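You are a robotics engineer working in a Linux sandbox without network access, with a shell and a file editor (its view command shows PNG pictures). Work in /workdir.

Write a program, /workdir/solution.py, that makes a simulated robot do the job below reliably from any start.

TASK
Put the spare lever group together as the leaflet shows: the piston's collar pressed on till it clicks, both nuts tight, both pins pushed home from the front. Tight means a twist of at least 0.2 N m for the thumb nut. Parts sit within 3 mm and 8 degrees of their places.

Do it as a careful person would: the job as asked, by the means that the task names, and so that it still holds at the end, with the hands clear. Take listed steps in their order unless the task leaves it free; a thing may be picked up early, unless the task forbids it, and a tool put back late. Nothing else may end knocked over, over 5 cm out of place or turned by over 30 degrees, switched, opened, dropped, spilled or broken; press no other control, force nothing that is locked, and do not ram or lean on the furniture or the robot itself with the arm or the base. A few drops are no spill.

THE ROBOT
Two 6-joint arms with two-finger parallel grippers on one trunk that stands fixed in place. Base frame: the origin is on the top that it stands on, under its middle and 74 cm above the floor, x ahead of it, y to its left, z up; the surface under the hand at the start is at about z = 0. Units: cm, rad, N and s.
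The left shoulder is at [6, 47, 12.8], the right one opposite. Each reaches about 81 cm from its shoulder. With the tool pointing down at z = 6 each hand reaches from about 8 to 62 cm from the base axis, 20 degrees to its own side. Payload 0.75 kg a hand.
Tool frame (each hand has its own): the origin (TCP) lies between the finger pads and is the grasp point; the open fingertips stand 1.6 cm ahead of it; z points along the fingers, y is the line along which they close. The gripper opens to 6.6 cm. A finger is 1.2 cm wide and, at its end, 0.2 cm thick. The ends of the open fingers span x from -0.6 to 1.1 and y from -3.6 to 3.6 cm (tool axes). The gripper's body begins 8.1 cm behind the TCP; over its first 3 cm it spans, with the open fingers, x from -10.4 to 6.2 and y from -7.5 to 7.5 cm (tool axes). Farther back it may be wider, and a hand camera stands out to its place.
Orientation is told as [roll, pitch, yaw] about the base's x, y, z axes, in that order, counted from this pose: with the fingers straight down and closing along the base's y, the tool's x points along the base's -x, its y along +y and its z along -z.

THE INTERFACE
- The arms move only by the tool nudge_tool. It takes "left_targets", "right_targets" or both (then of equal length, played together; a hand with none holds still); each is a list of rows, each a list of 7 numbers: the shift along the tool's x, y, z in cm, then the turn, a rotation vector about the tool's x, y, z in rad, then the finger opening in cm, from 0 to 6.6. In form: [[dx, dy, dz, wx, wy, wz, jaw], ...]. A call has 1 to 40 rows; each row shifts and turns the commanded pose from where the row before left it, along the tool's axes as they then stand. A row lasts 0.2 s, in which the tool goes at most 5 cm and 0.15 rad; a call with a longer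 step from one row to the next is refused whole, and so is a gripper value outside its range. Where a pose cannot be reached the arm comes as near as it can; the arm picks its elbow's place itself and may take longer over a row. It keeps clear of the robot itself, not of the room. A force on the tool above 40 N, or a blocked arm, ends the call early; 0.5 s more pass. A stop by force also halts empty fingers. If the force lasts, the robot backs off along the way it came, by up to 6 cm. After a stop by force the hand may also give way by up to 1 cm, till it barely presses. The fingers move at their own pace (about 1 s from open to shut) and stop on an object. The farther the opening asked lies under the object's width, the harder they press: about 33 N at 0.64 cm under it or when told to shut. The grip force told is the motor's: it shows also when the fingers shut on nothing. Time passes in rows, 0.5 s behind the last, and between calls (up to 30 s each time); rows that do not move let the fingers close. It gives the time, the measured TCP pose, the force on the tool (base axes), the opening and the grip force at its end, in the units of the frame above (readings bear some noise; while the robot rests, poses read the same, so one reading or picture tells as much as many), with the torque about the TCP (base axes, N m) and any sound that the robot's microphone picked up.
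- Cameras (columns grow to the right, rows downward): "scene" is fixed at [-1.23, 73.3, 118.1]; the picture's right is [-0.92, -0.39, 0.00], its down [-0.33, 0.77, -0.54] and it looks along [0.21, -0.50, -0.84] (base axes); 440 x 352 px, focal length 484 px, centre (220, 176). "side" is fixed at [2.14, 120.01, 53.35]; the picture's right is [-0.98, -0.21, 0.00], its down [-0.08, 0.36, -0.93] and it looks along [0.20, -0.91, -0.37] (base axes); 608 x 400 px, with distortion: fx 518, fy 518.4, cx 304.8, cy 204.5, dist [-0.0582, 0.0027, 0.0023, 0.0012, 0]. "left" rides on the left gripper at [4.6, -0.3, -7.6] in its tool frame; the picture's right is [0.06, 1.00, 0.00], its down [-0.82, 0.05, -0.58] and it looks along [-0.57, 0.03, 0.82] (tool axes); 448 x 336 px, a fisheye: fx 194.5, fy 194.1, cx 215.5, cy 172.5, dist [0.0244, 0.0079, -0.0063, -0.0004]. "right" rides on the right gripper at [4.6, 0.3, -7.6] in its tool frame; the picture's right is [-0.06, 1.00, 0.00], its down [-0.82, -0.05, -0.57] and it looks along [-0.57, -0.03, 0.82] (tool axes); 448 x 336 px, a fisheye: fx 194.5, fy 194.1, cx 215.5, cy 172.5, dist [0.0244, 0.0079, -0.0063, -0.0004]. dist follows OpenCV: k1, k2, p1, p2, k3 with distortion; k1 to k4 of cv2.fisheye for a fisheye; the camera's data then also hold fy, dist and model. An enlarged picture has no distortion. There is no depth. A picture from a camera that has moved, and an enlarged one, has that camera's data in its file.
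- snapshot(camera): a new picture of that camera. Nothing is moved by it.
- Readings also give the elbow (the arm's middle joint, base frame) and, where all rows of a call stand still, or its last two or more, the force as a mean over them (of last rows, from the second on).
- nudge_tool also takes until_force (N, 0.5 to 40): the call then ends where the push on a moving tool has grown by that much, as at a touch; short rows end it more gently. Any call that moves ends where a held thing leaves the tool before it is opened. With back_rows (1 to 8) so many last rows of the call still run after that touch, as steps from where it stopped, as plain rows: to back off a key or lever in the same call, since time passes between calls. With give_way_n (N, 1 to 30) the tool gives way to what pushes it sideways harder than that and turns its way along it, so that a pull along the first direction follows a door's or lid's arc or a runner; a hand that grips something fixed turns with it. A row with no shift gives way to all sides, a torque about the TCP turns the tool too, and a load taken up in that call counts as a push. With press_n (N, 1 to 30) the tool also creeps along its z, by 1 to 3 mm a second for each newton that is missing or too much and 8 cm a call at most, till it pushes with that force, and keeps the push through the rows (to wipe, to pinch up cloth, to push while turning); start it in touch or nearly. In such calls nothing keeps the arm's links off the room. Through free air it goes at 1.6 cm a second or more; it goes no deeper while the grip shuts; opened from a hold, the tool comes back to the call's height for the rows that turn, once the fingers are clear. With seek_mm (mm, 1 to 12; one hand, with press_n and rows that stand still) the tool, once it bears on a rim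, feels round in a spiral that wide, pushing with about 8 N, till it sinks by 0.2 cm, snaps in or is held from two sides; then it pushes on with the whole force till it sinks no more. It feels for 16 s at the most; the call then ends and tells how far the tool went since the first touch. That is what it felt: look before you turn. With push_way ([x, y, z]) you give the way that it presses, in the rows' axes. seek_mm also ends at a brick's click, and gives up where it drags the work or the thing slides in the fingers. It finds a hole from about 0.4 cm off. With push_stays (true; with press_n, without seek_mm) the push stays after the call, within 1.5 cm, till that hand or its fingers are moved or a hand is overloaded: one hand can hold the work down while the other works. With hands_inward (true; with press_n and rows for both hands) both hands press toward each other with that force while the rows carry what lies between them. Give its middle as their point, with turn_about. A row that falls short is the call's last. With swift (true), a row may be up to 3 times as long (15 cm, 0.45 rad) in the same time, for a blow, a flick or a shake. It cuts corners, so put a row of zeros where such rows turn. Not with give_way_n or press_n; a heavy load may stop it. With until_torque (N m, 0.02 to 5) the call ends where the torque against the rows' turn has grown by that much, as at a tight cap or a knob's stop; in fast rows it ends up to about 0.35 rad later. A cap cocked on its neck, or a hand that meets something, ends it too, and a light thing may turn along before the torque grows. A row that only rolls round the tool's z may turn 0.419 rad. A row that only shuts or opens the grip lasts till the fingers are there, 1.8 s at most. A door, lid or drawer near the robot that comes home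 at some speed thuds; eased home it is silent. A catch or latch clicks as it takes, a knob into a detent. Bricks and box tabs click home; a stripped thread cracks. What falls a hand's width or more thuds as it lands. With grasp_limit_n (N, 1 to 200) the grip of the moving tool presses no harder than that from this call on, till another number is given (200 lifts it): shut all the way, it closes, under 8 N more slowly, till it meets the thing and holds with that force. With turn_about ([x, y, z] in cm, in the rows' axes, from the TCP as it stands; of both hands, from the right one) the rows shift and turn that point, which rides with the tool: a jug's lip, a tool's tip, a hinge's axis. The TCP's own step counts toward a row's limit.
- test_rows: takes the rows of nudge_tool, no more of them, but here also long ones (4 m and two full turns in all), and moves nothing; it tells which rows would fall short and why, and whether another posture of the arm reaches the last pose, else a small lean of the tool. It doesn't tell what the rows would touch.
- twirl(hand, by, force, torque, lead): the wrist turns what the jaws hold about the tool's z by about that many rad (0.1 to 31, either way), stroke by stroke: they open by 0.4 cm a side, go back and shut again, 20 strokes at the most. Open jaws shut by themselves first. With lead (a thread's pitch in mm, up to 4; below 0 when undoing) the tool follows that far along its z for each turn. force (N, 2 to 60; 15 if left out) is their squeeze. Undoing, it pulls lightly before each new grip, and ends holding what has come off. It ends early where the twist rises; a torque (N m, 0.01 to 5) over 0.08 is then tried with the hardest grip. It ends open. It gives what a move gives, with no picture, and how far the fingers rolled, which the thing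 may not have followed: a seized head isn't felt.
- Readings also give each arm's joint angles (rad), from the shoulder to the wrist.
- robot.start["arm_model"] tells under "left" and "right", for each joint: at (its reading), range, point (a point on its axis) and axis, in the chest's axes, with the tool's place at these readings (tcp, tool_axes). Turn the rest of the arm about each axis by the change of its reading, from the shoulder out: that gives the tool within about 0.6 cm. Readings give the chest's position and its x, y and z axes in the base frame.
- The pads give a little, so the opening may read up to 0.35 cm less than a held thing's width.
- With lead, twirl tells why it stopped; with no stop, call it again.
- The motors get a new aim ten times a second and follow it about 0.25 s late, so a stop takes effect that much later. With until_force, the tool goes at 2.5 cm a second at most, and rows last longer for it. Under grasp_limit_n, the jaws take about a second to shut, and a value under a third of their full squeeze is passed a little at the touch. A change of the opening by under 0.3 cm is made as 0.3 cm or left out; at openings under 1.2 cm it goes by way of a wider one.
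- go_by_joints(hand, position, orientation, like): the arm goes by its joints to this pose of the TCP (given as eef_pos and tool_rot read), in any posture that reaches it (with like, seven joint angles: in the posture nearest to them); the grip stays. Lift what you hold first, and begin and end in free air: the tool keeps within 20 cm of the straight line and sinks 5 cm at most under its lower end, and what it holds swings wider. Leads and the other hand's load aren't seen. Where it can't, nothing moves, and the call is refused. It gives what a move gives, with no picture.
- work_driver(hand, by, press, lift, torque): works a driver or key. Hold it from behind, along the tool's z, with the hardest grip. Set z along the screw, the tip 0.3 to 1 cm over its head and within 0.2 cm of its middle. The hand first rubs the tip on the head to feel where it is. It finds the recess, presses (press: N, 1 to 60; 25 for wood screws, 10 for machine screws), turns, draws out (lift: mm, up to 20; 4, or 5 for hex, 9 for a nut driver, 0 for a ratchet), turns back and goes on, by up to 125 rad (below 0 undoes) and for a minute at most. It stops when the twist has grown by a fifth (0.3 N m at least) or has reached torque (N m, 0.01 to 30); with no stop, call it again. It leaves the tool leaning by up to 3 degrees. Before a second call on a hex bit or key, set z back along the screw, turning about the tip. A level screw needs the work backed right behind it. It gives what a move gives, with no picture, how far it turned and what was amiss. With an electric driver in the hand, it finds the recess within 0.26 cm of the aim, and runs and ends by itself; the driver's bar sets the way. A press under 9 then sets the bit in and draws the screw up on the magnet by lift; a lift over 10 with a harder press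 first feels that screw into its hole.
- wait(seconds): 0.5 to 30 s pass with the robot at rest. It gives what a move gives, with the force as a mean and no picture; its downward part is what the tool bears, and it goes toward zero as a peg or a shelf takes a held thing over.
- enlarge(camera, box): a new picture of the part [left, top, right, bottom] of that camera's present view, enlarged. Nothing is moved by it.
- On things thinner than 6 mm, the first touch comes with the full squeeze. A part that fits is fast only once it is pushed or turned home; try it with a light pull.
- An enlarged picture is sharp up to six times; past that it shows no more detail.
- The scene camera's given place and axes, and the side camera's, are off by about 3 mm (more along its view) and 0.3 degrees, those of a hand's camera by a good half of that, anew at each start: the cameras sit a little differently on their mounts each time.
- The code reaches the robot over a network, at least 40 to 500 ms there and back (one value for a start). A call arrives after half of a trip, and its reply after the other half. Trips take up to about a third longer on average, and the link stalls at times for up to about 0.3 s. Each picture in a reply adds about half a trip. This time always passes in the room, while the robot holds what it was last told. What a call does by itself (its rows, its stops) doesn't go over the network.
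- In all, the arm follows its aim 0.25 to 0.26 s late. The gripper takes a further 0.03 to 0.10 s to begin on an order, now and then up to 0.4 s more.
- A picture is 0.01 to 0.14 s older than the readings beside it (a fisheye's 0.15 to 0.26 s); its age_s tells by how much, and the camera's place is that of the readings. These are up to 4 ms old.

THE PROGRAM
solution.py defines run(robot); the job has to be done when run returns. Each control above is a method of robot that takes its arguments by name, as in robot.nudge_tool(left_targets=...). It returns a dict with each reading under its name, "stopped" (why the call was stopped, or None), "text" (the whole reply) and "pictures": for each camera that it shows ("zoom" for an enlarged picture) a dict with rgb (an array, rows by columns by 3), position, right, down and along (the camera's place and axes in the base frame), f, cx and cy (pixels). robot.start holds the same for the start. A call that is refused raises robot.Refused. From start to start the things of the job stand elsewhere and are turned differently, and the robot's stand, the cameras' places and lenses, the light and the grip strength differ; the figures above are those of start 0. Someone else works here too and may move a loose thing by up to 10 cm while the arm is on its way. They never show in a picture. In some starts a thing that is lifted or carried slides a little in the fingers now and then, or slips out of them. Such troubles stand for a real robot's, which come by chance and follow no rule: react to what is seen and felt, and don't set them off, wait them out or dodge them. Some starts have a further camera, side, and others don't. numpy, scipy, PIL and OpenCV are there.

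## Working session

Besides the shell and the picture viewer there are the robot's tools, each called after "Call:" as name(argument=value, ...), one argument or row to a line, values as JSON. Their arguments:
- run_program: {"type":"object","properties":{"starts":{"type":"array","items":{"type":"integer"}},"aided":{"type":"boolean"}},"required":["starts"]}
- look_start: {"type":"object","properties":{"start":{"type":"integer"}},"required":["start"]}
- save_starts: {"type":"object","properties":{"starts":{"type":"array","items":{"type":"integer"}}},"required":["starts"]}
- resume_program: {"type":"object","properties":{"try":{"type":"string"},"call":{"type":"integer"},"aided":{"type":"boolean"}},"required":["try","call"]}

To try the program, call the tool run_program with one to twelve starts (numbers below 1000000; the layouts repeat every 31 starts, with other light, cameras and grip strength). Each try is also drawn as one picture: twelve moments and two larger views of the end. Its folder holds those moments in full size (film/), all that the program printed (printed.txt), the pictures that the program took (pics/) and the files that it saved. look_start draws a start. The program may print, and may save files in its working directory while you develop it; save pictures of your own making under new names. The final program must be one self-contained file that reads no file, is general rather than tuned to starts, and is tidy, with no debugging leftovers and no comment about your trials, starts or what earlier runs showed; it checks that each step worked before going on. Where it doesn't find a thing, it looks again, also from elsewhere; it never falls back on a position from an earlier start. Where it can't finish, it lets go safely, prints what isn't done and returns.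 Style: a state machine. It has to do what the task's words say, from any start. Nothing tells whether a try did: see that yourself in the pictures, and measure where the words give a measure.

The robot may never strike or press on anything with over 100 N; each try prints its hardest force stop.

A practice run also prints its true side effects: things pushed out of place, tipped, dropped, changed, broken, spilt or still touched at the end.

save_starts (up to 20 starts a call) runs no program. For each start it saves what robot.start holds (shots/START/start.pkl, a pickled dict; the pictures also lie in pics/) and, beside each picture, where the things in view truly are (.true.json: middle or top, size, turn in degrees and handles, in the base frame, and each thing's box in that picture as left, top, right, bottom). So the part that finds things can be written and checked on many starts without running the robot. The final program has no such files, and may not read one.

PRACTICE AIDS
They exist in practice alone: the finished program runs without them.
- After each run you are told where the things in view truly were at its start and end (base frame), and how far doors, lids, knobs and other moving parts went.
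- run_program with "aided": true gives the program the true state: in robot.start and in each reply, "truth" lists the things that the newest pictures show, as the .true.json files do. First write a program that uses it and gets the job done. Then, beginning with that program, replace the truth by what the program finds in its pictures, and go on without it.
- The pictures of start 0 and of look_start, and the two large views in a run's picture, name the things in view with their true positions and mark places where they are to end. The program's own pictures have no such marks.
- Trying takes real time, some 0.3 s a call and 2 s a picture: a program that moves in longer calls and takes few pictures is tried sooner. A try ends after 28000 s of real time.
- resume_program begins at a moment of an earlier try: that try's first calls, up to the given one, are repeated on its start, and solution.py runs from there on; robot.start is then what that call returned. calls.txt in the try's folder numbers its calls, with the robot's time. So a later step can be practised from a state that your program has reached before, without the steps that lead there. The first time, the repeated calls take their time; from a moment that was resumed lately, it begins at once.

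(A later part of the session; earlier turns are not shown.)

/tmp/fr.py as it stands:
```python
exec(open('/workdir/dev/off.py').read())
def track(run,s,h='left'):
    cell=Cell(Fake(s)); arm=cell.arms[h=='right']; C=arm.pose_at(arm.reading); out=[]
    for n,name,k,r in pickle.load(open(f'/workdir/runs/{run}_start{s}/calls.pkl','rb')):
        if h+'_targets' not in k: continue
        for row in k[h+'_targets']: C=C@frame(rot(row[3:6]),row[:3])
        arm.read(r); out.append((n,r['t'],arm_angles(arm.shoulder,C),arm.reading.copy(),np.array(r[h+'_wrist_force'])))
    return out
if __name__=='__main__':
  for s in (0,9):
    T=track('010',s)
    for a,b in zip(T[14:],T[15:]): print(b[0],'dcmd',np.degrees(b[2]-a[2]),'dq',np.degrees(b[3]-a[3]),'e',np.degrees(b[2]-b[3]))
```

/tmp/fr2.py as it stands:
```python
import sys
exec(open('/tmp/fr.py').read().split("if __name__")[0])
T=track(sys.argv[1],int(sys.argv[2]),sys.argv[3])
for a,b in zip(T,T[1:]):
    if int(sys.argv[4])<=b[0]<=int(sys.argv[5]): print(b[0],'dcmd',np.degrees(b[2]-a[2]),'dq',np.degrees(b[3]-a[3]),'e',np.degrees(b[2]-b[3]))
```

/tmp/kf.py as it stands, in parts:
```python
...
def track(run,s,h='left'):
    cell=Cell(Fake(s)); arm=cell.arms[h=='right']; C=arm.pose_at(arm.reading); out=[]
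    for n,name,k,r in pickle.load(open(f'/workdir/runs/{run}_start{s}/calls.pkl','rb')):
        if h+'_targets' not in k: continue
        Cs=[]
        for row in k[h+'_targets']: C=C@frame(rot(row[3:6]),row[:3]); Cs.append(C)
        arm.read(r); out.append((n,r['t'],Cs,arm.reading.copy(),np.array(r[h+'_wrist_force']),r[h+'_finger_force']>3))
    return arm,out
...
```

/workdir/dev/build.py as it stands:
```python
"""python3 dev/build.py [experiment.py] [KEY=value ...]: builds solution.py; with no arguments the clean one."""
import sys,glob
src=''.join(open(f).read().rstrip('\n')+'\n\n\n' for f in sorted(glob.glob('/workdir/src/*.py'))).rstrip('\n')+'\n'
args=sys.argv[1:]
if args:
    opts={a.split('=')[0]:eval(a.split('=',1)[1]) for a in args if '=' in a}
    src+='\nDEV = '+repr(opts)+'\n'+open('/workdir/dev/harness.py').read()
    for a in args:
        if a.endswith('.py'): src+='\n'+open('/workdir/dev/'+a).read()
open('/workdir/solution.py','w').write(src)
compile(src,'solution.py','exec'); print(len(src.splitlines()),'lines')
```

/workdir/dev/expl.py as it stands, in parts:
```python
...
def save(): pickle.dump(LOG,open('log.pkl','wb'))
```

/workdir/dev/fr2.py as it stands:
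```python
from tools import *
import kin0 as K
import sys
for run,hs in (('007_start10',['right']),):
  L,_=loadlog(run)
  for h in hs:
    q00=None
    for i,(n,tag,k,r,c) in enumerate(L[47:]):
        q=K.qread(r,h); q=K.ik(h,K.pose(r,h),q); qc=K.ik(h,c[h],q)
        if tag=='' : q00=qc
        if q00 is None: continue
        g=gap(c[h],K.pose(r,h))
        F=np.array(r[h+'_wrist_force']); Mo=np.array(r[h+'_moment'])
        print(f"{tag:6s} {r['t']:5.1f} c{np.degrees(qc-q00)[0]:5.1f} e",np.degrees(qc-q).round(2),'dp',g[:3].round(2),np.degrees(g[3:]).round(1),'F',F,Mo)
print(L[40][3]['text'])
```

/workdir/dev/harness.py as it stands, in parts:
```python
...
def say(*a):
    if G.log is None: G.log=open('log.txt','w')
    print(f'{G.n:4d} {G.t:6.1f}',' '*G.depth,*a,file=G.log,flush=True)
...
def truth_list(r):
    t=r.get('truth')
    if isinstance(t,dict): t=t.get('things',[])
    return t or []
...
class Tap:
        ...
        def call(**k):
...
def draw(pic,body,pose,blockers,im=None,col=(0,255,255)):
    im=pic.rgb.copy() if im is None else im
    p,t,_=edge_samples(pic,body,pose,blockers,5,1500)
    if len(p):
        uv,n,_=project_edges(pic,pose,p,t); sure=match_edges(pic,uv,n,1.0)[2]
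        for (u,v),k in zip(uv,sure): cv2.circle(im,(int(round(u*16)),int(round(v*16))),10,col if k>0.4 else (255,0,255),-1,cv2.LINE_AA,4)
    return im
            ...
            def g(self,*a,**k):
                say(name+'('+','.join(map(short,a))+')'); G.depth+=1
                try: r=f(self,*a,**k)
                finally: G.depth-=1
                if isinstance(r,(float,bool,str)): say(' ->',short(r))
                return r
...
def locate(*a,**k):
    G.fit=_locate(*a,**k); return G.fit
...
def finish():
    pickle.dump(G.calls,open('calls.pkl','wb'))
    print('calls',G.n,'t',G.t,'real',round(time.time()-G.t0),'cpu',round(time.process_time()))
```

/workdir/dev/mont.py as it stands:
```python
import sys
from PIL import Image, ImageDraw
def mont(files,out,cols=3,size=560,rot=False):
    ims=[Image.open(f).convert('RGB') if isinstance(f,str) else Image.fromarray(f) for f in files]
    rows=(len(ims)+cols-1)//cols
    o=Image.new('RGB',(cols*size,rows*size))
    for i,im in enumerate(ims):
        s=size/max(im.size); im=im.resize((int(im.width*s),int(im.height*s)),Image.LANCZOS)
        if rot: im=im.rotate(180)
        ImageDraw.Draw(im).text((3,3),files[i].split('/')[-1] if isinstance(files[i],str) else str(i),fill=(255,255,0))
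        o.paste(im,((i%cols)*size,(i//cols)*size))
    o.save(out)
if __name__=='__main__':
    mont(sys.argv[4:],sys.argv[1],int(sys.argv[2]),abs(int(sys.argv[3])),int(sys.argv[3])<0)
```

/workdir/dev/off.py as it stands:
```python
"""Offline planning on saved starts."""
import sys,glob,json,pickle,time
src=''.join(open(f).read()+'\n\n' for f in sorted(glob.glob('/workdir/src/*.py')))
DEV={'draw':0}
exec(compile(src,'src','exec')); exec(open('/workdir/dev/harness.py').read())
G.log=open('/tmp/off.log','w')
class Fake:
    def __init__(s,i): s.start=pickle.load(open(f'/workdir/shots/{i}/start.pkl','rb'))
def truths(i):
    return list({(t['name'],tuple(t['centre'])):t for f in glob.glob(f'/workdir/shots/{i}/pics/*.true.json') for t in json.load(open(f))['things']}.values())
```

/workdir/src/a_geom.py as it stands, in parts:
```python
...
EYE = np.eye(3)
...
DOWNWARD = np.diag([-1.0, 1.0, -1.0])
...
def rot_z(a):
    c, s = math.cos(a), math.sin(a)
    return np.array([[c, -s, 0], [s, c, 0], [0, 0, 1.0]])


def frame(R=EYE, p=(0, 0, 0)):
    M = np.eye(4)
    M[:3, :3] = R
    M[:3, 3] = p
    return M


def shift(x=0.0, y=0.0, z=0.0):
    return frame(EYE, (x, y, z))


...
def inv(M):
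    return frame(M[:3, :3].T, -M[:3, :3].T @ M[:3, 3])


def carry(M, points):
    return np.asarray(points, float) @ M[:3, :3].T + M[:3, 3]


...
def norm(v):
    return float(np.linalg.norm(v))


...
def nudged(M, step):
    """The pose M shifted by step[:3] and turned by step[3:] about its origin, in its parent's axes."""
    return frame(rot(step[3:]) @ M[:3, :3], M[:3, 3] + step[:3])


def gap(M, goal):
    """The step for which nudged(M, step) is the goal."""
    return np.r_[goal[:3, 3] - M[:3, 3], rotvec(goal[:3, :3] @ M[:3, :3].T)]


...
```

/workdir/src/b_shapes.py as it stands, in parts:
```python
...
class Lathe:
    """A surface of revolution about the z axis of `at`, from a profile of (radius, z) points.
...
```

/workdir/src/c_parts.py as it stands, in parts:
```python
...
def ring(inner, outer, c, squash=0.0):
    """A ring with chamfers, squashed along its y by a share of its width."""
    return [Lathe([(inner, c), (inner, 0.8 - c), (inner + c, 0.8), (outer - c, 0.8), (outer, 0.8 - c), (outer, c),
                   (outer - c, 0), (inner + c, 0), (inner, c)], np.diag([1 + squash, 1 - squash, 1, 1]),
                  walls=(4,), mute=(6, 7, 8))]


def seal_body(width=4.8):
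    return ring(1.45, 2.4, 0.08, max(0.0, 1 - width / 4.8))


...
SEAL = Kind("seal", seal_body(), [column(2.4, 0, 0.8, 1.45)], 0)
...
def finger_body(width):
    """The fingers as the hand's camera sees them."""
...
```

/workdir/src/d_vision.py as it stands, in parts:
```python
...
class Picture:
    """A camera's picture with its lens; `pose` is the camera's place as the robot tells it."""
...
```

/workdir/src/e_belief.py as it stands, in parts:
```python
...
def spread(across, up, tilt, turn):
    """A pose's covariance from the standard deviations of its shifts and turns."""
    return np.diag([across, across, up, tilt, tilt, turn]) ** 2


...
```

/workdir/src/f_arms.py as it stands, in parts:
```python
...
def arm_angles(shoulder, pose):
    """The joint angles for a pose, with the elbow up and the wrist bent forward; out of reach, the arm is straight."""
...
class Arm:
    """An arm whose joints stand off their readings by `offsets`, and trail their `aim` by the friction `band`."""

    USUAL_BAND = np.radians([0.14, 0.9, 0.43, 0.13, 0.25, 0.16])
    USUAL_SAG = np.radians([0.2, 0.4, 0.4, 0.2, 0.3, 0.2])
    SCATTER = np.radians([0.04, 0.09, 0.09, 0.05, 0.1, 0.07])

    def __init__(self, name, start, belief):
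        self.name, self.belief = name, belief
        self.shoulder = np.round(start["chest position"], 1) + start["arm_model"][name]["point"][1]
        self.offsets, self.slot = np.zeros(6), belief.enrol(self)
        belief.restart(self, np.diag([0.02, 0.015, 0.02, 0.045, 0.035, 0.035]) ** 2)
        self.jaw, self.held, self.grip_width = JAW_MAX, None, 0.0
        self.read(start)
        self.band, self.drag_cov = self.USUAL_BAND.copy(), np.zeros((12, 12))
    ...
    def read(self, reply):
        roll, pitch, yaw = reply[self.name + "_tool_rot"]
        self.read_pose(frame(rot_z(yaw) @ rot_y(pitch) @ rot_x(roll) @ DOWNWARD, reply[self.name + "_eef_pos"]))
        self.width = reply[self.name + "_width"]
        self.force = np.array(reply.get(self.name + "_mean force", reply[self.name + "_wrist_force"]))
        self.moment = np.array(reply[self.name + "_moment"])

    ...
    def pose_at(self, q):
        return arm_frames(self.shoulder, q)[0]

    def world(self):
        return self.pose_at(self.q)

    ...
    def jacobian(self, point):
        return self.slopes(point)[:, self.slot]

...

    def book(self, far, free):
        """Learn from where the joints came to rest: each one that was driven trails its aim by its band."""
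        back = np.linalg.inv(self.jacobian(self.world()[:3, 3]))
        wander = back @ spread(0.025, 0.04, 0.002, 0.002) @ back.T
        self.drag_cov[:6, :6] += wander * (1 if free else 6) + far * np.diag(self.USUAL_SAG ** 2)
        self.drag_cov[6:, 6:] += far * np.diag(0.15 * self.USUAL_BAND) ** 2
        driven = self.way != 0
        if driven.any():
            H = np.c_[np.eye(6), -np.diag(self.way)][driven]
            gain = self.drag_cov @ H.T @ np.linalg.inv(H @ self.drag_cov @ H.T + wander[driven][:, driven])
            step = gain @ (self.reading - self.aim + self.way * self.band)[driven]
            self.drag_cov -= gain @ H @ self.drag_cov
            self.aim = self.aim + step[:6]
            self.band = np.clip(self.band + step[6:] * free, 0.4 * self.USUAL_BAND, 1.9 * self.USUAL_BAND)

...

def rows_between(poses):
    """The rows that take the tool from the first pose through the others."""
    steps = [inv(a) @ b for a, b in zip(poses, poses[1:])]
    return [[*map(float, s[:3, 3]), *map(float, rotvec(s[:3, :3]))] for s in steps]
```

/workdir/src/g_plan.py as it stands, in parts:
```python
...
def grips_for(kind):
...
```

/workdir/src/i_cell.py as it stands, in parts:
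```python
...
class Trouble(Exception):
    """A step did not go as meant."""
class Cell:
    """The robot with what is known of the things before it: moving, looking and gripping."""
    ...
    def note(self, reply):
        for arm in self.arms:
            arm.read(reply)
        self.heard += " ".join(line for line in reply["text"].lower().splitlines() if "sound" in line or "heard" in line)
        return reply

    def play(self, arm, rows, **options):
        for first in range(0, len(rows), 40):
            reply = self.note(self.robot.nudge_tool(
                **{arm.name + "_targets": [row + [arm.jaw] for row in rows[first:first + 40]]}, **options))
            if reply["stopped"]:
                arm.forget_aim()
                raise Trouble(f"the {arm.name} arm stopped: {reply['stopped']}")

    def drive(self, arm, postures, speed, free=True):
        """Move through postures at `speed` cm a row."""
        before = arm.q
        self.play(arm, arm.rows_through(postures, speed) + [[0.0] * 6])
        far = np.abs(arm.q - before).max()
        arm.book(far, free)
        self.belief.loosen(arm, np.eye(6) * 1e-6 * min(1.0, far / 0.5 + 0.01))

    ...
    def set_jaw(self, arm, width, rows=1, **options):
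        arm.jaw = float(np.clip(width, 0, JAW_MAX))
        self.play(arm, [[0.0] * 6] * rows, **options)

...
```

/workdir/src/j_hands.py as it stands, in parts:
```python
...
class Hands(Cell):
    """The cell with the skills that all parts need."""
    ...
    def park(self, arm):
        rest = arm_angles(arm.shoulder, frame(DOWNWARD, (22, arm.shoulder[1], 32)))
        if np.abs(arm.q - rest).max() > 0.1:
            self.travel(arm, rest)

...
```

View /tmp/m.png

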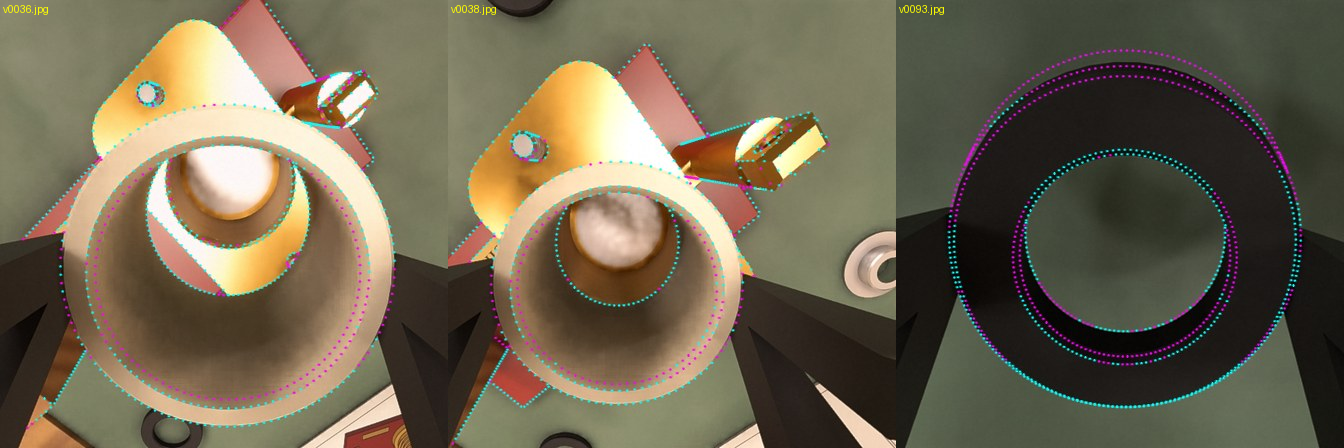

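```bash
cd /workdir && python3 /tmp/fr2.py 013 16 left 34 43; python3 - <<'E'
import sys; sys.path.insert(0,'dev')
exec(open('/workdir/dev/off.py').read())
C=pickle.load(open('/workdir/runs/013_start16/calls.pkl','rb'))
for n,name,k,r in C[36:]:
    if 'truth' in r: print(n,[ (t['name'],t['centre'],t['tilt']) for t in truth_list(r) if t['name'] in('cylinder liner','spare group head')])
print(sorted(glob.glob('runs/013_start0/pics/*'))[-4:], sorted(glob.glob('runs/012_start0/pics/*'))[-4:])
E
```

```text
34 dcmd [-17.24  19.78 -60.97   6.8   46.45  57.43] dq [-17.11  16.84 -59.49   7.47  45.62  57.14] e [-0.52  1.58 -1.82  0.26  1.03 -0.28]
35 dcmd [ 0.34  3.86 -0.94 -0.79 -2.7  -0.35] dq [ 0.26  4.15 -1.02 -0.79 -2.39 -0.09] e [-0.44  1.3  -1.74  0.26  0.72 -0.54]
37 dcmd [ -0.03  -6.6   22.61   0.32 -17.71   0.28] dq [ -0.2   -3.81  20.72   0.32 -16.96  -0.1 ] e [-0.27 -1.5   0.14  0.25 -0.03 -0.16]
39 dcmd [-0.01  1.13 -0.47 -0.06  0.25  0.09] dq [-0.03 -0.03  0.01 -0.1   0.01  0.07] e [-0.25 -0.34 -0.34  0.3   0.21 -0.13]
40 dcmd [-0.09 -1.24  1.28 -0.13 -1.01 -0.13] dq [-0.13 -0.08  0.14 -0.01 -0.18 -0.12] e [-0.21 -1.5   0.8   0.17 -0.62 -0.15]
41 dcmd [ 0.14 -0.19  1.56 -0.01 -1.46 -0.12] dq [ 0.12 -0.75  2.13 -0.23 -1.86  0.04] e [-0.2  -0.94  0.24  0.4  -0.22 -0.3 ]
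42 dcmd [ 0.23  1.    1.15 -0.35 -1.21  0.09] dq [ 0.16 -0.6   1.   -0.32 -1.17  0.08] e [-0.12  0.66  0.39  0.37 -0.26 -0.29]
43 dcmd [ 0.24 -0.65  1.05 -0.43 -0.87  0.13] dq [ 0.29 -0.55  0.91 -0.51 -0.91  0.13] e [-0.17  0.56  0.53  0.45 -0.21 -0.29]
37 [('spare group head', [35.6, 6.4, 7.9], 0), ('cylinder liner', [35.5, 10.3, 12.9], 0)]
38 [('spare group head', [35.6, 6.4, 7.9], 0), ('cylinder liner', [35.5, 10.3, 12.9], 0)]
39 [('spare group head', [35.6, 6.4, 7.9], 0), ('cylinder liner', [35.4, 10.2, 12.9], 0)]
40 [('spare group head', [35.6, 6.4, 7.9], 0), ('cylinder liner', [35.4, 10.2, 12.9], 0)]
41 [('spare group head', [35.6, 6.4, 7.9], 0), ('cylinder liner', [35.3, 10.2, 12.4], 0)]
42 [('spare group head', [35.6, 6.4, 7.9], 0), ('cylinder liner', [35.3, 10.2, 12.4], 0)]
43 [('spare group head', [35.6, 6.4, 7.9], 0), ('cylinder liner', [35.3, 10.3, 12.4], 1)]
['runs/013_start0/pics/105_zoom.json', 'runs/013_start0/pics/105_zoom.png', 'runs/013_start0/pics/112_zoom.json', 'runs/013_start0/pics/112_zoom.png'] ['runs/012_start0/pics/124_zoom.json', 'runs/012_start0/pics/124_zoom.png', 'runs/012_start0/pics/125_zoom.json', 'runs/012_start0/pics/125_zoom.png']
```

```bash
cd /workdir && cat > dev/x3.py <<'E'
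def run(robot):
    tap=Tap(robot); cell=Hands(tap); out=[]
    arm=cell.arms[0]; cell.park(cell.arms[1])
    q0=arm_angles(arm.shoulder,frame(rot_z(-0.8)@DOWNWARD,(39,7,22)))
    d=np.radians([.3,-.3,.9,.25,-.6,.3])
    def go(tag,qs):
        aims=[arm.pose_at(arm.aim)]+[arm.pose_at(q) for q in qs]; arm.aim=qs[-1]
        cell.play(arm,rows_between(aims)); out.append((tag,arm.aim.copy(),arm.reading.copy()))
    for tag in ('1','1+0','4','4+000','wig','1+0000'):
        cell.drive(arm,[q0-5*d],2.5); cell.drive(arm,[q0],2.5)
        for i in range(14):
            a=arm.aim.copy(); b=a+d*(0.6+0.4*(i*7%5)/2)
            lin=[a+(b-a)*t for t in (.25,.5,.75,1)]
            go(tag,{'1':[b],'1+0':[b,b],'4':lin,'4+000':lin+[b]*3,'1+0000':[b]*5,'wig':[b-(0,0,0,0,0,0.08),b]}[tag])
    for tag in dict.fromkeys(o[0] for o in out):
        E=np.array([np.degrees(a-r) for t,a,r in out if t==tag]); 
        say(tag,'mean',E.mean(0),'sd',E.std(0),'dsd',np.diff(E,axis=0).std(0))
        for e in E: say('   ',e)
        print(tag,'mean',E.mean(0),'sd',E.std(0),'dsd',np.diff(E,axis=0).std(0))
    finish()
E
python3 dev/build.py x3.py
```

```text
1691 lines
```

Call:
run_program(
  starts=[16],
)

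```text
start 16: the program ran to its end; ended at 132 s after 97 calls; force stops 0; side effects: none; picture: runs/014_start16/film.png
truly, at the start (base frame, cm): spare group head middle [35.6, 6.4, 7.9], turned -90.0 degrees; cylinder liner middle [36.7, 22.9, 3.2], turned 1.0 degrees; piston middle [34.5, 36.6, 6.4], turned -33.0 degrees; piston seal middle [23.4, 14.6, 0.4], turned 15.0 degrees; piston seal middle [47.1, -5.9, 0.4], turned -91.0 degrees; spacer ring middle [20.8, 31.1, 0.4], turned -153.0 degrees; cylinder cover middle [32.2, -17.2, 2.3], turned -88.0 degrees; hand lever middle [43.9, -23.4, 3.9], turned -88.0 degrees; cross pin middle [35.4, -26.6, 3.4], turned -88.0 degrees; cross pin middle [35.6, -31.6, 3.4], turned -88.0 degrees; piston collar middle [49.3, 21.4, 0.8], turned -111.0 degrees; thumb nut middle [25.5, -26.5, 1.6], turned -88.0 degrees; thumb nut middle [25.7, -32.5, 1.6], turned -88.0 degrees; parts board middle [34.9, -23.7, 2.4], turned -88.0 degrees; lever group leaflet middle [64.7, 3.1, 13.3], turned -89.0 degrees
truly, at the end (base frame, cm): spare group head middle [35.6, 6.4, 7.9], turned -90.0 degrees; cylinder liner middle [36.7, 22.9, 3.2], turned 1.0 degrees; piston middle [34.5, 36.6, 6.4], turned -33.0 degrees; piston seal middle [23.4, 14.6, 0.4], turned 15.0 degrees; piston seal middle [47.1, -5.9, 0.4], turned -91.0 degrees; spacer ring middle [20.8, 31.1, 0.4], turned -153.0 degrees; cylinder cover middle [32.2, -17.2, 2.3], turned -88.0 degrees; hand lever middle [43.9, -23.4, 3.9], turned -88.0 degrees; cross pin middle [35.4, -26.6, 3.4], turned -88.0 degrees; cross pin middle [35.6, -31.6, 3.4], turned -88.0 degrees; piston collar middle [49.3, 21.4, 0.8], turned -111.0 degrees; thumb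 nut middle [25.5, -26.5, 1.6], turned -88.0 degrees; thumb nut middle [25.7, -32.5, 1.6], turned -88.0 degrees; lever group leaflet middle [64.7, 3.1, 13.3], turned -89.0 degrees; mill crank middle [41.6, 49.2, 16.3], turned -90.0 degrees; parts board middle [34.9, -23.7, 2.4], turned -88.0 degrees
1 mean [ 0.01 -0.86  0.28  0.39 -0.33 -0.02] sd [0.08 0.24 0.48 0.12 0.3  0.12] dsd [0.1  0.29 0.62 0.19 0.4  0.14]
1+0 mean [ 0.17 -1.26  0.32  0.36 -0.06  0.16] sd [0.08 0.35 0.68 0.11 0.42 0.11] dsd [0.12 0.3  0.6  0.16 0.4  0.15]
4 mean [ 0.12 -0.83 -0.28  0.36  0.14  0.07] sd [0.06 0.22 0.45 0.14 0.26 0.11] dsd [0.05 0.32 0.67 0.19 0.38 0.16]
4+000 mean [ 0.18 -0.99  0.08  0.28 -0.12  0.27] sd [0.05 0.29 0.52 0.12 0.29 0.06] dsd [0.09 0.27 0.66 0.18 0.43 0.1 ]
wig mean [ 0.2  -1.33  0.57  0.23  0.01  0.5 ] sd [0.09 0.2  0.41 0.16 0.27 0.11] dsd [0.11 0.19 0.44 0.14 0.32 0.11]
1+0000 mean [-0.07 -0.79 -0.57  0.42  0.39 -0.1 ] sd [0.11 0.31 0.6  0.14 0.4  0.14] dsd [0.14 0.24 0.51 0.21 0.36 0.13]
calls 97 t 132.2 real 41 cpu 1
```

```bash
cd /workdir && cat > /tmp/n1.py <<'E'
exec(open('/tmp/kf.py').read().split('# batch')[0])
arm,T=track('014',16)
pc=None
for n,t,Cs,q,F,held in T:
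    c=arm_angles(arm.shoulder,Cs[-1]); g=gap(arm.pose_at(q),Cs[-1]); R=rot_z(q[0]).T
    if pc is not None and (n<34 or n>82): print(n,len(Cs),'dc',np.degrees(c-pc)[1:3],'dq',np.degrees(q-pq)[1:3],'e',np.degrees(c-q),'cart',R@g[:3],np.degrees(R@g[3:]),'F',(R@F).round(1),'q2 %.0f'%np.degrees(q[2]))
    pc,pq=c,q
E
python3 /tmp/n1.py
```

```text
3 2 dc [-3.13  4.25] dq [-0.25  2.07] e [-0.06 -1.45 -0.32  0.37  0.16 -0.01] cart [-0.24  0.06  1.47] [ 0.35 -1.61  0.07] F [20.4  0.2  6.1] q2 33
4 1 dc [-0.19  0.56] dq [-0.38  0.97] e [-0.03 -1.27 -0.72  0.51  0.38  0.02] cart [-0.21  0.14  1.5 ] [ 0.49 -1.62  0.12] F [20.4 -0.5  6.3] q2 34
5 1 dc [-0.32  0.94] dq [-0.11  0.38] e [-0.13 -1.48 -0.17  0.5   0.13 -0.16] cart [-0.25  0.05  1.41] [ 0.48 -1.52  0.19] F [17.2 -0.2  4.3] q2 34
6 1 dc [-0.45  1.31] dq [-0.44  1.27] e [-0.29 -1.49 -0.13  0.67 -0.03  0.03] cart [-0.2  -0.03  1.41] [ 0.64 -1.64 -0.12] F [19.6 -0.   6.4] q2 35
7 1 dc [-0.25  0.75] dq [-0.14  0.44] e [-0.17 -1.6   0.18  0.74 -0.11 -0.07] cart [-0.24  0.09  1.35] [ 0.71 -1.54  0.1 ] F [18.  -0.6  5.4] q2 36
8 1 dc [-0.38  1.12] dq [-1.05  2.52] e [-0.23 -0.93 -1.23  0.42  0.88 -0.15] cart [-0.19 -0.06  1.46] [ 0.4  -1.28  0.06] F [14.1 -0.6  2.6] q2 38
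9 1 dc [-0.19  0.56] dq [-0.32  0.68] e [-0.08 -0.79 -1.35  0.58  0.75 -0.12] cart [-0.1   0.12  1.4 ] [ 0.55 -1.39  0.21] F [19.6 -1.1  6.2] q2 39
10 1 dc [-0.31  0.93] dq [0.05 0.17] e [-0.16 -1.16 -0.59  0.47  0.24 -0.12] cart [-0.13  0.01  1.35] [ 0.45 -1.52  0.08] F [18.8 -0.2  5.7] q2 39
11 1 dc [-0.44  1.29] dq [-0.14  0.54] e [-0.24 -1.46  0.16  0.74  0.03 -0.32] cart [-0.25  0.03  1.24] [ 0.72 -1.28  0.26] F [18.1 -0.6  5.6] q2 40
12 1 dc [-0.25  0.74] dq [-0.1   0.53] e [-0.06 -1.61  0.37  0.41 -0.17 -0.14] cart [-0.25  0.09  1.26] [ 0.4  -1.41  0.17] F [17.7 -0.9  5.9] q2 40
13 1 dc [-0.37  1.11] dq [-0.66  1.79] e [-0.08 -1.33 -0.32  0.6   0.08 -0.27] cart [-0.13  0.13  1.36] [ 0.58 -1.57  0.33] F [18.7  0.1  5.7] q2 42
14 1 dc [-0.19  0.55] dq [-0.19  0.46] e [-0.1  -1.32 -0.22  0.57  0.26 -0.08] cart [-0.22  0.1   1.31] [ 0.55 -1.29  0.11] F [18.3 -0.4  5.6] q2 42
15 1 dc [-0.31  0.92] dq [-0.44  1.07] e [-0.08 -1.19 -0.38  0.7   0.4   0.12] cart [-0.21  0.17  1.27] [ 0.68 -1.16 -0.03] F [15.4 -0.7  4.4] q2 43
16 1 dc [-0.43  1.29] dq [-0.06  0.62] e [-0.07 -1.56  0.29  0.58 -0.17  0.04] cart [-0.21  0.13  1.26] [ 0.57 -1.44 -0.01] F [18.2 -0.4  4.8] q2 44
17 1 dc [-0.25  0.73] dq [-0.6   1.39] e [-0.22 -1.21 -0.37  0.78  0.27 -0.06] cart [-0.15  0.07  1.29] [ 0.76 -1.31 -0.  ] F [17.4  0.2  3.9] q2 45
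18 6 dc [  7.3  -17.82] dq [  4.29 -15.68] e [-0.31  1.8  -2.51  0.14  1.4  -0.49] cart [ 0.22 -0.23 -0.4 ] [0.14 0.69 0.2 ] F [2.9 0.9 3.5] q2 30
19 2 dc [-2.94  4.51] dq [0.01 2.38] e [-0.19 -1.16 -0.38  0.37  0.12 -0.11] cart [-0.18 -0.05  1.24] [ 0.35 -1.41  0.04] F [18.3 -0.8  6.3] q2 32
20 2 dc [-0.19  0.57] dq [-0.    0.47] e [-0.2  -1.35 -0.28  0.52  0.22 -0.12] cart [-0.25 -0.01  1.36] [ 0.49 -1.42  0.09] F [17.8 -0.   7.1] q2 33
21 2 dc [-0.32  0.94] dq [-0.09  0.59] e [-0.17 -1.58  0.08  0.52  0.13 -0.22] cart [-0.32  0.02  1.4 ] [ 0.49 -1.38  0.22] F [20.2 -0.7  6.8] q2 33
22 2 dc [-0.45  1.31] dq [-0.3   1.02] e [-0.13 -1.74  0.37  0.57 -0.08 -0.1 ] cart [-0.32  0.08  1.39] [ 0.54 -1.45  0.14] F [16.7  0.6  6.3] q2 34
23 2 dc [-0.26  0.75] dq [-0.23  0.7 ] e [-0.11 -1.76  0.41  0.59 -0.11 -0.13] cart [-0.32  0.1   1.39] [ 0.56 -1.46  0.19] F [20.  -0.5  6.1] q2 35
24 2 dc [-0.38  1.12] dq [-0.56  1.48] e [-0.12 -1.57  0.05  0.54 -0.06 -0.11] cart [-0.23  0.08  1.4 ] [ 0.52 -1.59  0.14] F [ 7.3  0.3 -0.1] q2 36
25 2 dc [-0.19  0.56] dq [-0.18  0.3 ] e [-0.11 -1.59  0.31  0.51 -0.2  -0.26] cart [-0.24  0.07  1.28] [ 0.48 -1.48  0.29] F [13.1 -1.3  3.7] q2 37
26 2 dc [-0.32  0.93] dq [-0.61  1.59] e [-0.09 -1.29 -0.36  0.65  0.06 -0.14] cart [-0.14  0.13  1.35] [ 0.62 -1.6   0.22] F [18.6 -1.1  5.4] q2 38
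27 2 dc [-0.44  1.3 ] dq [-0.93  2.42] e [-0.02 -0.8  -1.48  0.57  1.06  0.16] cart [-0.16  0.17  1.48] [ 0.54 -1.21 -0.  ] F [12.5 -0.3  2.6] q2 41
28 2 dc [-0.25  0.74] dq [-0.04  0.25] e [-0.12 -1.01 -0.99  0.65  0.74 -0.07] cart [-0.18  0.11  1.42] [ 0.63 -1.26  0.14] F [19.  -1.   5.8] q2 41
29 2 dc [-0.38  1.11] dq [-0.22  1.01] e [ 0.05 -1.16 -0.9   0.5   0.56  0.07] cart [-0.15  0.21  1.51] [ 0.48 -1.49  0.12] F [19.2 -0.2  6.1] q2 42
30 2 dc [-0.19  0.55] dq [ 0.15 -0.24] e [-0.11 -1.49 -0.1   0.64  0.11 -0.1 ] cart [-0.22  0.12  1.41] [ 0.62 -1.49  0.13] F [15.4 -0.5  3.8] q2 42
31 2 dc [-0.31  0.92] dq [-0.05  0.47] e [-0.12 -1.75  0.35  0.89 -0.07 -0.09] cart [-0.29  0.2   1.41] [ 0.87 -1.48  0.16] F [17.9 -1.   4.4] q2 42
32 2 dc [-0.44  1.29] dq [-1.14  2.51] e [ 0.12 -1.05 -0.87  0.49  0.67 -0.03] cart [-0.16  0.27  1.4 ] [ 0.47 -1.25  0.29] F [17.1 -0.2  5.4] q2 45
33 2 dc [-0.25  0.74] dq [-0.34  1.01] e [-0.08 -0.96 -1.15  0.69  0.77 -0.21] cart [-0.11  0.16  1.47] [ 0.67 -1.35  0.3 ] F [13.  -1.2  2.1] q2 46
83 2 dc [-4.89  7.11] dq [-2.68  6.65] e [ 0.18 -1.68  0.61  0.21 -0.51  0.14] cart [-0.22  0.23  1.22] [ 0.2  -1.59  0.11] F [19.3 -0.1  6.8] q2 32
84 5 dc [-0.18  0.54] dq [-0.21  0.73] e [ 0.12 -1.65  0.41  0.36 -0.35  0.08] cart [-0.23  0.22  1.29] [ 0.34 -1.59  0.16] F [18.4 -0.2  6.3] q2 33
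85 5 dc [-0.3   0.89] dq [-0.33  0.98] e [-0.02 -1.62  0.32  0.6  -0.29 -0.06] cart [-0.23  0.18  1.3 ] [ 0.57 -1.59  0.23] F [19.5  0.5  5.8] q2 34
86 5 dc [-0.42  1.25] dq [-0.5   1.65] e [-0.07 -1.53 -0.08  0.54 -0.12  0.16] cart [-0.19  0.12  1.42] [ 0.51 -1.73 -0.07] F [19.4  0.2  6.4] q2 35
87 5 dc [-0.24  0.71] dq [-0.65  1.38] e [ 0.15 -1.11 -0.74  0.17  0.49  0.24] cart [-0.21  0.19  1.38] [ 0.17 -1.36 -0.03] F [18.6 -0.6  5.9] q2 37
88 5 dc [-0.36  1.07] dq [-0.25  0.81] e [ 0.04 -1.22 -0.48  0.47  0.34  0.01] cart [-0.21  0.19  1.34] [ 0.45 -1.35  0.16] F [19.2 -0.4  6.1] q2 38
89 5 dc [-0.18  0.54] dq [-0.71  1.43] e [-0.14 -0.69 -1.37  0.45  0.7  -0.19] cart [-0.07  0.03  1.31] [ 0.42 -1.36  0.19] F [17.4 -0.3  4.9] q2 39
90 5 dc [-0.3   0.89] dq [-0.37  1.18] e [-0.06 -0.62 -1.66  0.58  0.92 -0.13] cart [-0.06  0.14  1.4 ] [ 0.55 -1.36  0.24] F [19.1 -0.4  6. ] q2 40
91 5 dc [-0.42  1.25] dq [-0.19  0.8 ] e [ 0.12 -0.84 -1.2   0.4   0.56  0.05] cart [-0.06  0.24  1.38] [ 0.39 -1.49  0.19] F [18.7 -0.9  5.9] q2 41
92 5 dc [-0.24  0.72] dq [-0.23  0.68] e [ 0.07 -0.85 -1.17  0.6   0.65  0.13] cart [-0.09  0.26  1.37] [ 0.58 -1.37  0.1 ] F [18.4 -0.1  5.8] q2 42
93 5 dc [-0.36  1.07] dq [0.03 0.05] e [ 0.22 -1.24 -0.15  0.43 -0.1   0.06] cart [-0.11  0.35  1.2 ] [ 0.42 -1.49  0.25] F [17.4 -0.4  5.7] q2 42
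94 5 dc [-0.18  0.54] dq [-0.23  0.89] e [ 0.06 -1.19 -0.5   0.59  0.04 -0.08] cart [-0.07  0.25  1.33] [ 0.57 -1.65  0.27] F [17.7 -0.9  5.1] q2 43
95 5 dc [-0.3  0.9] dq [-0.11  0.47] e [-0.1  -1.37 -0.08  0.72 -0.01 -0.13] cart [-0.16  0.15  1.29] [ 0.7  -1.47  0.18] F [17.3 -0.4  5.9] q2 43
96 5 dc [-0.42  1.25] dq [-0.54  1.88] e [ 0.02 -1.25 -0.71  0.37  0.62 -0.19] cart [-0.2   0.15  1.49] [ 0.36 -1.35  0.32] F [17.7 -1.   5.4] q2 45
97 5 dc [-0.24  0.72] dq [-0.3   0.78] e [-0.12 -1.18 -0.78  0.57  0.63 -0.19] cart [-0.18  0.09  1.47] [ 0.55 -1.34  0.22] F [ 7.9 -1.6 -0.5] q2 46
```

```bash
cd /workdir && python3 - <<'E'
p='src/f_arms.py'; s=open(p).read()
a=s.index('    def book(self, far, free):'); b=s.index('def rows_between')
s=s[:a]+'''    def scatter(self):
        """The covariance by which the joints' aim differs from call to call."""
        back = np.linalg.inv(self.jacobian(self.world()[:3, 3]))
        return back @ spread(0.06, 0.06, 0.002, 0.002) @ back.T

    def book(self, far, free):
        """Learn from where the joints came to rest: each one that was driven trails its aim by its band."""
        scatter = self.scatter()
        self.drag_cov[:6, :6] += scatter * (0.08 if free else 0.4) + far * np.diag(self.USUAL_SAG ** 2)
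        self.drag_cov[6:, 6:] += far * np.diag(0.12 * self.USUAL_BAND) ** 2
        driven = self.way != 0
        if driven.any():
            H = np.c_[np.eye(6), -np.diag(self.way)][driven]
            gain = self.drag_cov @ H.T @ np.linalg.inv(H @ self.drag_cov @ H.T + scatter[driven][:, driven])
            step = gain @ (self.reading - self.aim + self.way * self.band)[driven]
            self.drag_cov -= gain @ H @ self.drag_cov
            self.aim = self.aim + step[:6]
            self.band = np.clip(self.band + step[6:] * free, 0.4 * self.USUAL_BAND, 1.9 * self.USUAL_BAND)

    def step_toward(self, goal, point, way, along):
        """The posture that brings `point` surest onto its goal; friction holds the joints that are not driven.

        `along` is the error along `way` that is as bad as half a millimetre across it.
        """
        here = self.world()
        spot = carry(here, point)
        weights = np.zeros((6, 6))
        weights[:3, :3] = (EYE - np.outer(way, way)) / 0.05 + np.outer(way, way) / along
        weights[3:, 3:] = EYE / 0.009
        slopes = weights @ self.jacobian(spot)
        wanted = weights @ np.r_[carry(goal, point) - spot, gap(here, goal)[3:]]
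        scatter = self.scatter()
        shaken = np.clip(1 - 0.6 * self.band / np.sqrt(np.diag(scatter)), 0, 1)
        options = []
        for used in itertools.product((False, True), repeat=6):
            used, change = np.array(used), np.zeros(6)
            change[used] = np.linalg.lstsq(slopes[:, used], wanted, rcond=None)[0]
            H = slopes @ (np.c_[np.eye(6), -np.diag(np.sign(change))] * used[:, None])
            S = slopes * np.where(used, 1, shaken)
            doubt = np.trace(H @ self.drag_cov @ H.T + S @ scatter @ S.T)
            options.append((norm(slopes @ change - wanted) ** 2 + doubt, change))
        return self.q + min(options, key=lambda o: o[0])[1]


'''+s[b:]
s=s.replace("    SCATTER = np.radians([0.04, 0.09, 0.09, 0.05, 0.1, 0.07])\n","")
open(p,'w').write(s)
E
cat > /tmp/seal.py <<'E'
exec(open('/workdir/dev/off.py').read())
from scipy.optimize import minimize
ims=[]
for f,w in (('runs/012_start0/pics/124_zoom',4.43),('runs/013_start0/pics/112_zoom',4.6)):
    d=json.load(open(f+'.json')); d['rgb']=np.array(Image.open(f+'.png').convert('RGB')); pic=Picture(d)
    cell=Cell(Fake(0)); arm=cell.arms[0]; told=arm.camera.told@shift(); mount=nudged(told,np.array([.01,.13,-.06,0,0,0]))
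    g=grips_for(SEAL)[0]; pose0=inv(mount)@inv(g.pose); bl=[(inv(mount),finger_body(w))]
    def body(x):
        return [Lathe([(2.4,.08),(2.4,.72),(2.32,.8),(1.6,.8)],np.diag([x[0],x[1],1,1]),walls=(0,),mute=(3,)),Lathe([(1.6,.8),(1.45,.72),(1.45,.08),(1.53,0),(2.2,0)],np.diag([x[2],x[3],1,1]),walls=(),mute=(0,1,3,4))]
    best=[]
    for sx in (1,1.015,1.03):
      for ix in (1,1.02,1.04):
        for iy in (0.87,0.9,0.93,0.96):
          for sy in (w/4.8,w/4.8+.015):
            x=(sx,sy,ix,iy); F=locate(pic,body(x),pose0,spread(.1,.1,.01,.01),bl,tries=1); best.append((round(F.score,3),x,gap(pose0,F.pose).round(2),F))
    best.sort(key=lambda b:-b[0])
    for b in best[:6]: print(w,b[:3])
    ims.append(draw(pic,body(best[0][1]),best[0][3].pose,bl))
for i,im in enumerate(ims): Image.fromarray(im).save(f'/tmp/s{i}.png')
E
python3 /tmp/seal.py; python3 dev/mont.py /tmp/m.png 2 560 /tmp/s0.png /tmp/s1.png
```

```text
4.43 (0.659, (1, 0.9379166666666666, 1, 0.93), array([-0.02,  0.21, -0.12,  0.01,  0.01, -0.  ]))
4.43 (0.652, (1, 0.9379166666666666, 1.02, 0.93), array([-0.02,  0.21, -0.12,  0.01,  0.01, -0.  ]))
4.43 (0.631, (1, 0.9379166666666666, 1, 0.96), array([-0.02,  0.21, -0.11,  0.01,  0.01, -0.  ]))
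4.43 (0.62, (1, 0.9379166666666666, 1.04, 0.93), array([-0.02,  0.21, -0.12,  0.01,  0.01, -0.  ]))
4.43 (0.598, (1, 0.9229166666666666, 1, 0.93), array([-0.02,  0.23, -0.24,  0.04,  0.  , -0.01]))
4.43 (0.597, (1, 0.9379166666666666, 1.02, 0.9), array([-0.02,  0.21, -0.12,  0.01,  0.01, -0.  ]))
4.6 (0.638, (1, 0.9733333333333333, 1, 0.96), array([-0.01, -0.02, -0.11,  0.  , -0.  , -0.  ]))
4.6 (0.625, (1, 0.9733333333333333, 1.02, 0.96), array([-0.01, -0.02, -0.11,  0.01, -0.  , -0.  ]))
4.6 (0.602, (1, 0.9733333333333333, 1.04, 0.96), array([-0.01, -0.02, -0.11,  0.  , -0.  , -0.  ]))
4.6 (0.597, (1, 0.9583333333333333, 1, 0.96), array([-0.01,  0.  , -0.23,  0.03, -0.  , -0.  ]))
4.6 (0.587, (1, 0.9733333333333333, 1, 0.93), array([-0.01, -0.02, -0.1 , -0.  ,  0.  , -0.  ]))
4.6 (0.587, (1, 0.9733333333333333, 1.02, 0.93), array([-0.01, -0.02, -0.11,  0.  ,  0.  , -0.  ]))
```

View /tmp/m.png

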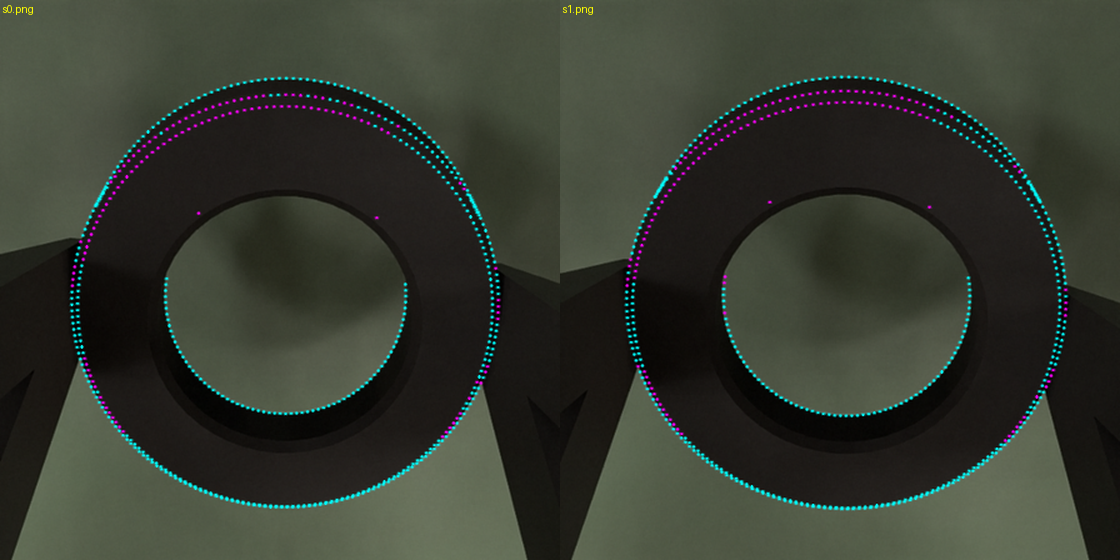

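```bash
cd /workdir && python3 - <<'E'
p='src/c_parts.py'; s=open(p).read()
s=s.replace("np.diag([1 + squash, 1 - squash, 1, 1])","np.diag([1, 1 - squash, 1, 1])").replace("max(0.0, 1 - width / 4.8)","max(0.0, 1 - (width + 0.05) / 4.8)")
open(p,'w').write(s)
E
cat > dev/x4.py <<'E'
def run(robot):
    tap=Tap(robot); cell=Hands(tap); out=[]
    arm=cell.arms[0]; cell.park(cell.arms[1]); cell.set_jaw(arm,0.0)
    P=lambda z:arm_angles(arm.shoulder,frame(rot_z(-0.8)@DOWNWARD,(28,22,z)))
    cell.drive(arm,[P(22)],2.5); cell.drive(arm,[P(4)],2.5); cell.drive(arm,[P(2.2)],1); cell.drive(arm,[P(1.2)],.5,False)
    base=arm.aim.copy(); rng=np.random.default_rng(0)
    def go(q):
        aims=[arm.pose_at(arm.aim),arm.pose_at(q)]; arm.aim=q
        r=cell.note(tap.nudge_tool(left_targets=[x+[0.] for x in rows_between(aims)+[[0.]*6]*3]))
        out.append((q.copy(),arm.reading.copy(),arm.force.copy(),np.array(r['left_wrist_force']),arm.moment.copy()))
        if len(out)==2: print(r['text'][:900])
        if r['stopped']: raise Trouble('stop')
    try:
        for k in (0,.5,1,1.5,2,2.5,1.5): go(base+np.radians([0,k,k*.2,0,0,0]))
        base=arm.aim.copy()
        for i in range(36): go(base+np.radians([.5,.6,.4,1.2,.8,1.5])*rng.uniform(-1,1,6))
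    finally:
        pickle.dump(out,open('k.pkl','wb'))
        cell.drive(arm,[P(8)],2.5); finish()
E
python3 dev/build.py x4.py
```

```text
1696 lines
```

Call:
run_program(
  starts=[16],
)

```text
start 16: the program crashed; ended at 14 s after 5 calls; force stops 1, the hardest at 56 N; side effects: none; picture: runs/015_start16/film.png
truly, at the start (base frame, cm): spare group head middle [35.6, 6.4, 7.9], turned -90.0 degrees; cylinder liner middle [36.7, 22.9, 3.2], turned 1.0 degrees; piston middle [34.5, 36.6, 6.4], turned -33.0 degrees; piston seal middle [23.4, 14.6, 0.4], turned 15.0 degrees; piston seal middle [47.1, -5.9, 0.4], turned -91.0 degrees; spacer ring middle [20.8, 31.1, 0.4], turned -153.0 degrees; cylinder cover middle [32.2, -17.2, 2.3], turned -88.0 degrees; hand lever middle [43.9, -23.4, 3.9], turned -88.0 degrees; cross pin middle [35.4, -26.6, 3.4], turned -88.0 degrees; cross pin middle [35.6, -31.6, 3.4], turned -88.0 degrees; piston collar middle [49.3, 21.4, 0.8], turned -111.0 degrees; thumb nut middle [25.5, -26.5, 1.6], turned -88.0 degrees; thumb nut middle [25.7, -32.5, 1.6], turned -88.0 degrees; parts board middle [34.9, -23.7, 2.4], turned -88.0 degrees; lever group leaflet middle [64.7, 3.1, 13.3], turned -89.0 degrees
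truly, at the end (base frame, cm): spare group head middle [35.6, 6.4, 7.9], turned -90.0 degrees; cylinder liner middle [36.7, 22.9, 3.2], turned 1.0 degrees; piston middle [34.5, 36.6, 6.4], turned -33.0 degrees; piston seal middle [23.4, 14.6, 0.4], turned 15.0 degrees; piston seal middle [47.1, -5.9, 0.4], turned -91.0 degrees; spacer ring middle [20.8, 31.1, 0.4], turned -153.0 degrees; cylinder cover middle [32.2, -17.2, 2.3], turned -88.0 degrees; hand lever middle [43.9, -23.4, 3.9], turned -88.0 degrees; cross pin middle [35.4, -26.6, 3.4], turned -88.0 degrees; cross pin middle [35.6, -31.6, 3.4], turned -88.0 degrees; piston collar middle [49.3, 21.4, 0.8], turned -111.0 degrees; thumb nut middle [25.5, -26.5, 1.6], turned -88.0 degrees; thumb nut middle [25.7, -32.5, 1.6], turned -88.0 degrees; worn cone burr middle [27.6, 46.4, 2.0], turned -90.0 degrees; mill crank middle [41.6, 49.2, 16.3], turned -90.0 degrees; coffee mill middle [41.6, 53.4, 8.2], turned -90.0 degrees
Traceback (most recent call last):
  File "solution.py", line 1682, in run
    cell.drive(arm,[P(22)],2.5); cell.drive(arm,[P(4)],2.5); cell.drive(arm,[P(2.2)],1); cell.drive(arm,[P(1.2)],.5,False)
                                                             ~~~~~~~~~~^^^^^^^^^^^^^^^^
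  File "solution.py", line 1288, in drive
    self.play(arm, arm.rows_through(postures, speed) + [[0.0] * 6])
    ~~~~~~~~~^^^^^^^^^^^^^^^^^^^^^^^^^^^^^^^^^^^^^^^^^^^^^^^^^^^^^^
  File "solution.py", line 1283, in play
    raise Trouble(f"the {arm.name} arm stopped: {reply['stopped']}")
<run_path>.Trouble: the left arm stopped: stopped in row 2 (left hand): the force on the tool passed its limit at 56 N (the readings are from after the stop); the commanded pose is now the measured one
```

```bash
cd /workdir && cut -c1-330 runs/015_start16/log.txt; grep -m3 -A0 "see " runs/013_start16/log.txt | cut -c1-200; grep -E "^ +[0-9]+ +[0-9.]+  left" runs/013_start16/log.txt; sed -n '/take/,/bring/p' runs/013_start16/log.txt | grep "see" | cut -c1-200
```

```text
   0    0.0  park(right)
   0    0.0   travel(right,_)
   1    4.8    . nudge r 21  pos [ 21.64 -47.22  31.94] F [5.2 0.2 4.5] M [-0.05 -0.23 -0.05] w 6.6 0.0 
   2    6.4  . nudge l 1  pos [28.97  1.74 24.03] F [ 2.5 -5.   3.1] M [ 0.04  0.04 -0.04] w 0.0 24.8 
   3   10.1  . nudge l 15  pos [28.   22.09 22.09] F [ 6.  -7.8  4.1] M [0.16 0.11 0.02] w 0.0 24.7 
   4   13.3  . nudge l 13  pos [28.74 21.15  5.4 ] F [-2.1  1.3 26. ] M [-2.05 -2.29  0.03] w 0.0 24.8 
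   5   14.3  . nudge l 2  pos [29.03 20.99  5.15] F [ 0.2 -0.3 -0.4] M [-0.11 -0.17  0.01] w 0.0 0.0 ['stops so far: 1, the hardest at 56 N', 'stopped in row 2 (left hand): the force on the tool passed its limit at 56 N (the readings are from after the stop); the commanded pose is now the measured one']
   8    7.6    see group head OK score 0.81 n 636 chi 5.1 off [ 0.65 -1.12 -0.82] [ 3.5 -0.3  0.1] sd 1.88 err [0.05 0.01 0.  ] tilt 0.1/0 yaw -89.9/-90.0 cpu 0.6
   9    7.6    see parts board OK score 0.80 n 242 chi 0.4 off [-0.04  0.07  0.03] [ 0.1 -0.  -0.2] sd 0.44 err [ 0.01 -0.02 -0.  ] tilt 0.1/0 yaw -88.0/-88.0 cpu 0.2
  10    7.6    see liner OK score 0.69 n 281 chi 3.0 off [ 0.01 -0.08  0.07] [0.1 0.1 0. ] sd 0.21 err [ 0.01  0.03 -0.01] tilt 0.0/0 yaw 1.0/1.0 cpu 0.1
  11    7.6  left [-1.67  0.48  0.1   3.62 -1.71 -0.42]
  25   29.2     see liner OK score 0.70 n 616 chi 6.3 off [ 0.04 -0.01  0.21] [0.3 0.4 0. ] sd 0.23 err [ 0.23  0.03 -0.02] tilt 0.1/0 yaw 1.0/1.0 cpu 0.3
  27   31.8     see liner OK score 0.64 n 558 chi 3.5 off [-0.01 -0.04  0.07] [0.2 0.2 0.1] sd 0.11 err [ 0.24  0.02 -0.02] tilt 0.1/0 yaw 1.0/1.0 cpu 0.2
  33   38.1     see liner OK score 0.53 n 534 chi 0.0 off [-0.   -0.    0.02] [0.  0.1 0. ] sd 0.14 err [ 0.34  0.01 -0.06] tilt 0.8/1 yaw 31.3/1.0 cpu 0.3
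```

```bash
cd /workdir && ls runs/015_start16/film; python3 dev/mont.py /tmp/m.png 2 640 shots/16/pics/000_scene.png $(ls runs/015_start16/film/* | tail -1)
```

```text
00_0s.png
01_0s.png
02_6s.png
03_6s.png
04_6s.png
05_6s.png
06_13s.png
07_13s.png
08_13s.png
09_13s.png
10_14s.png
11_14s.png
```

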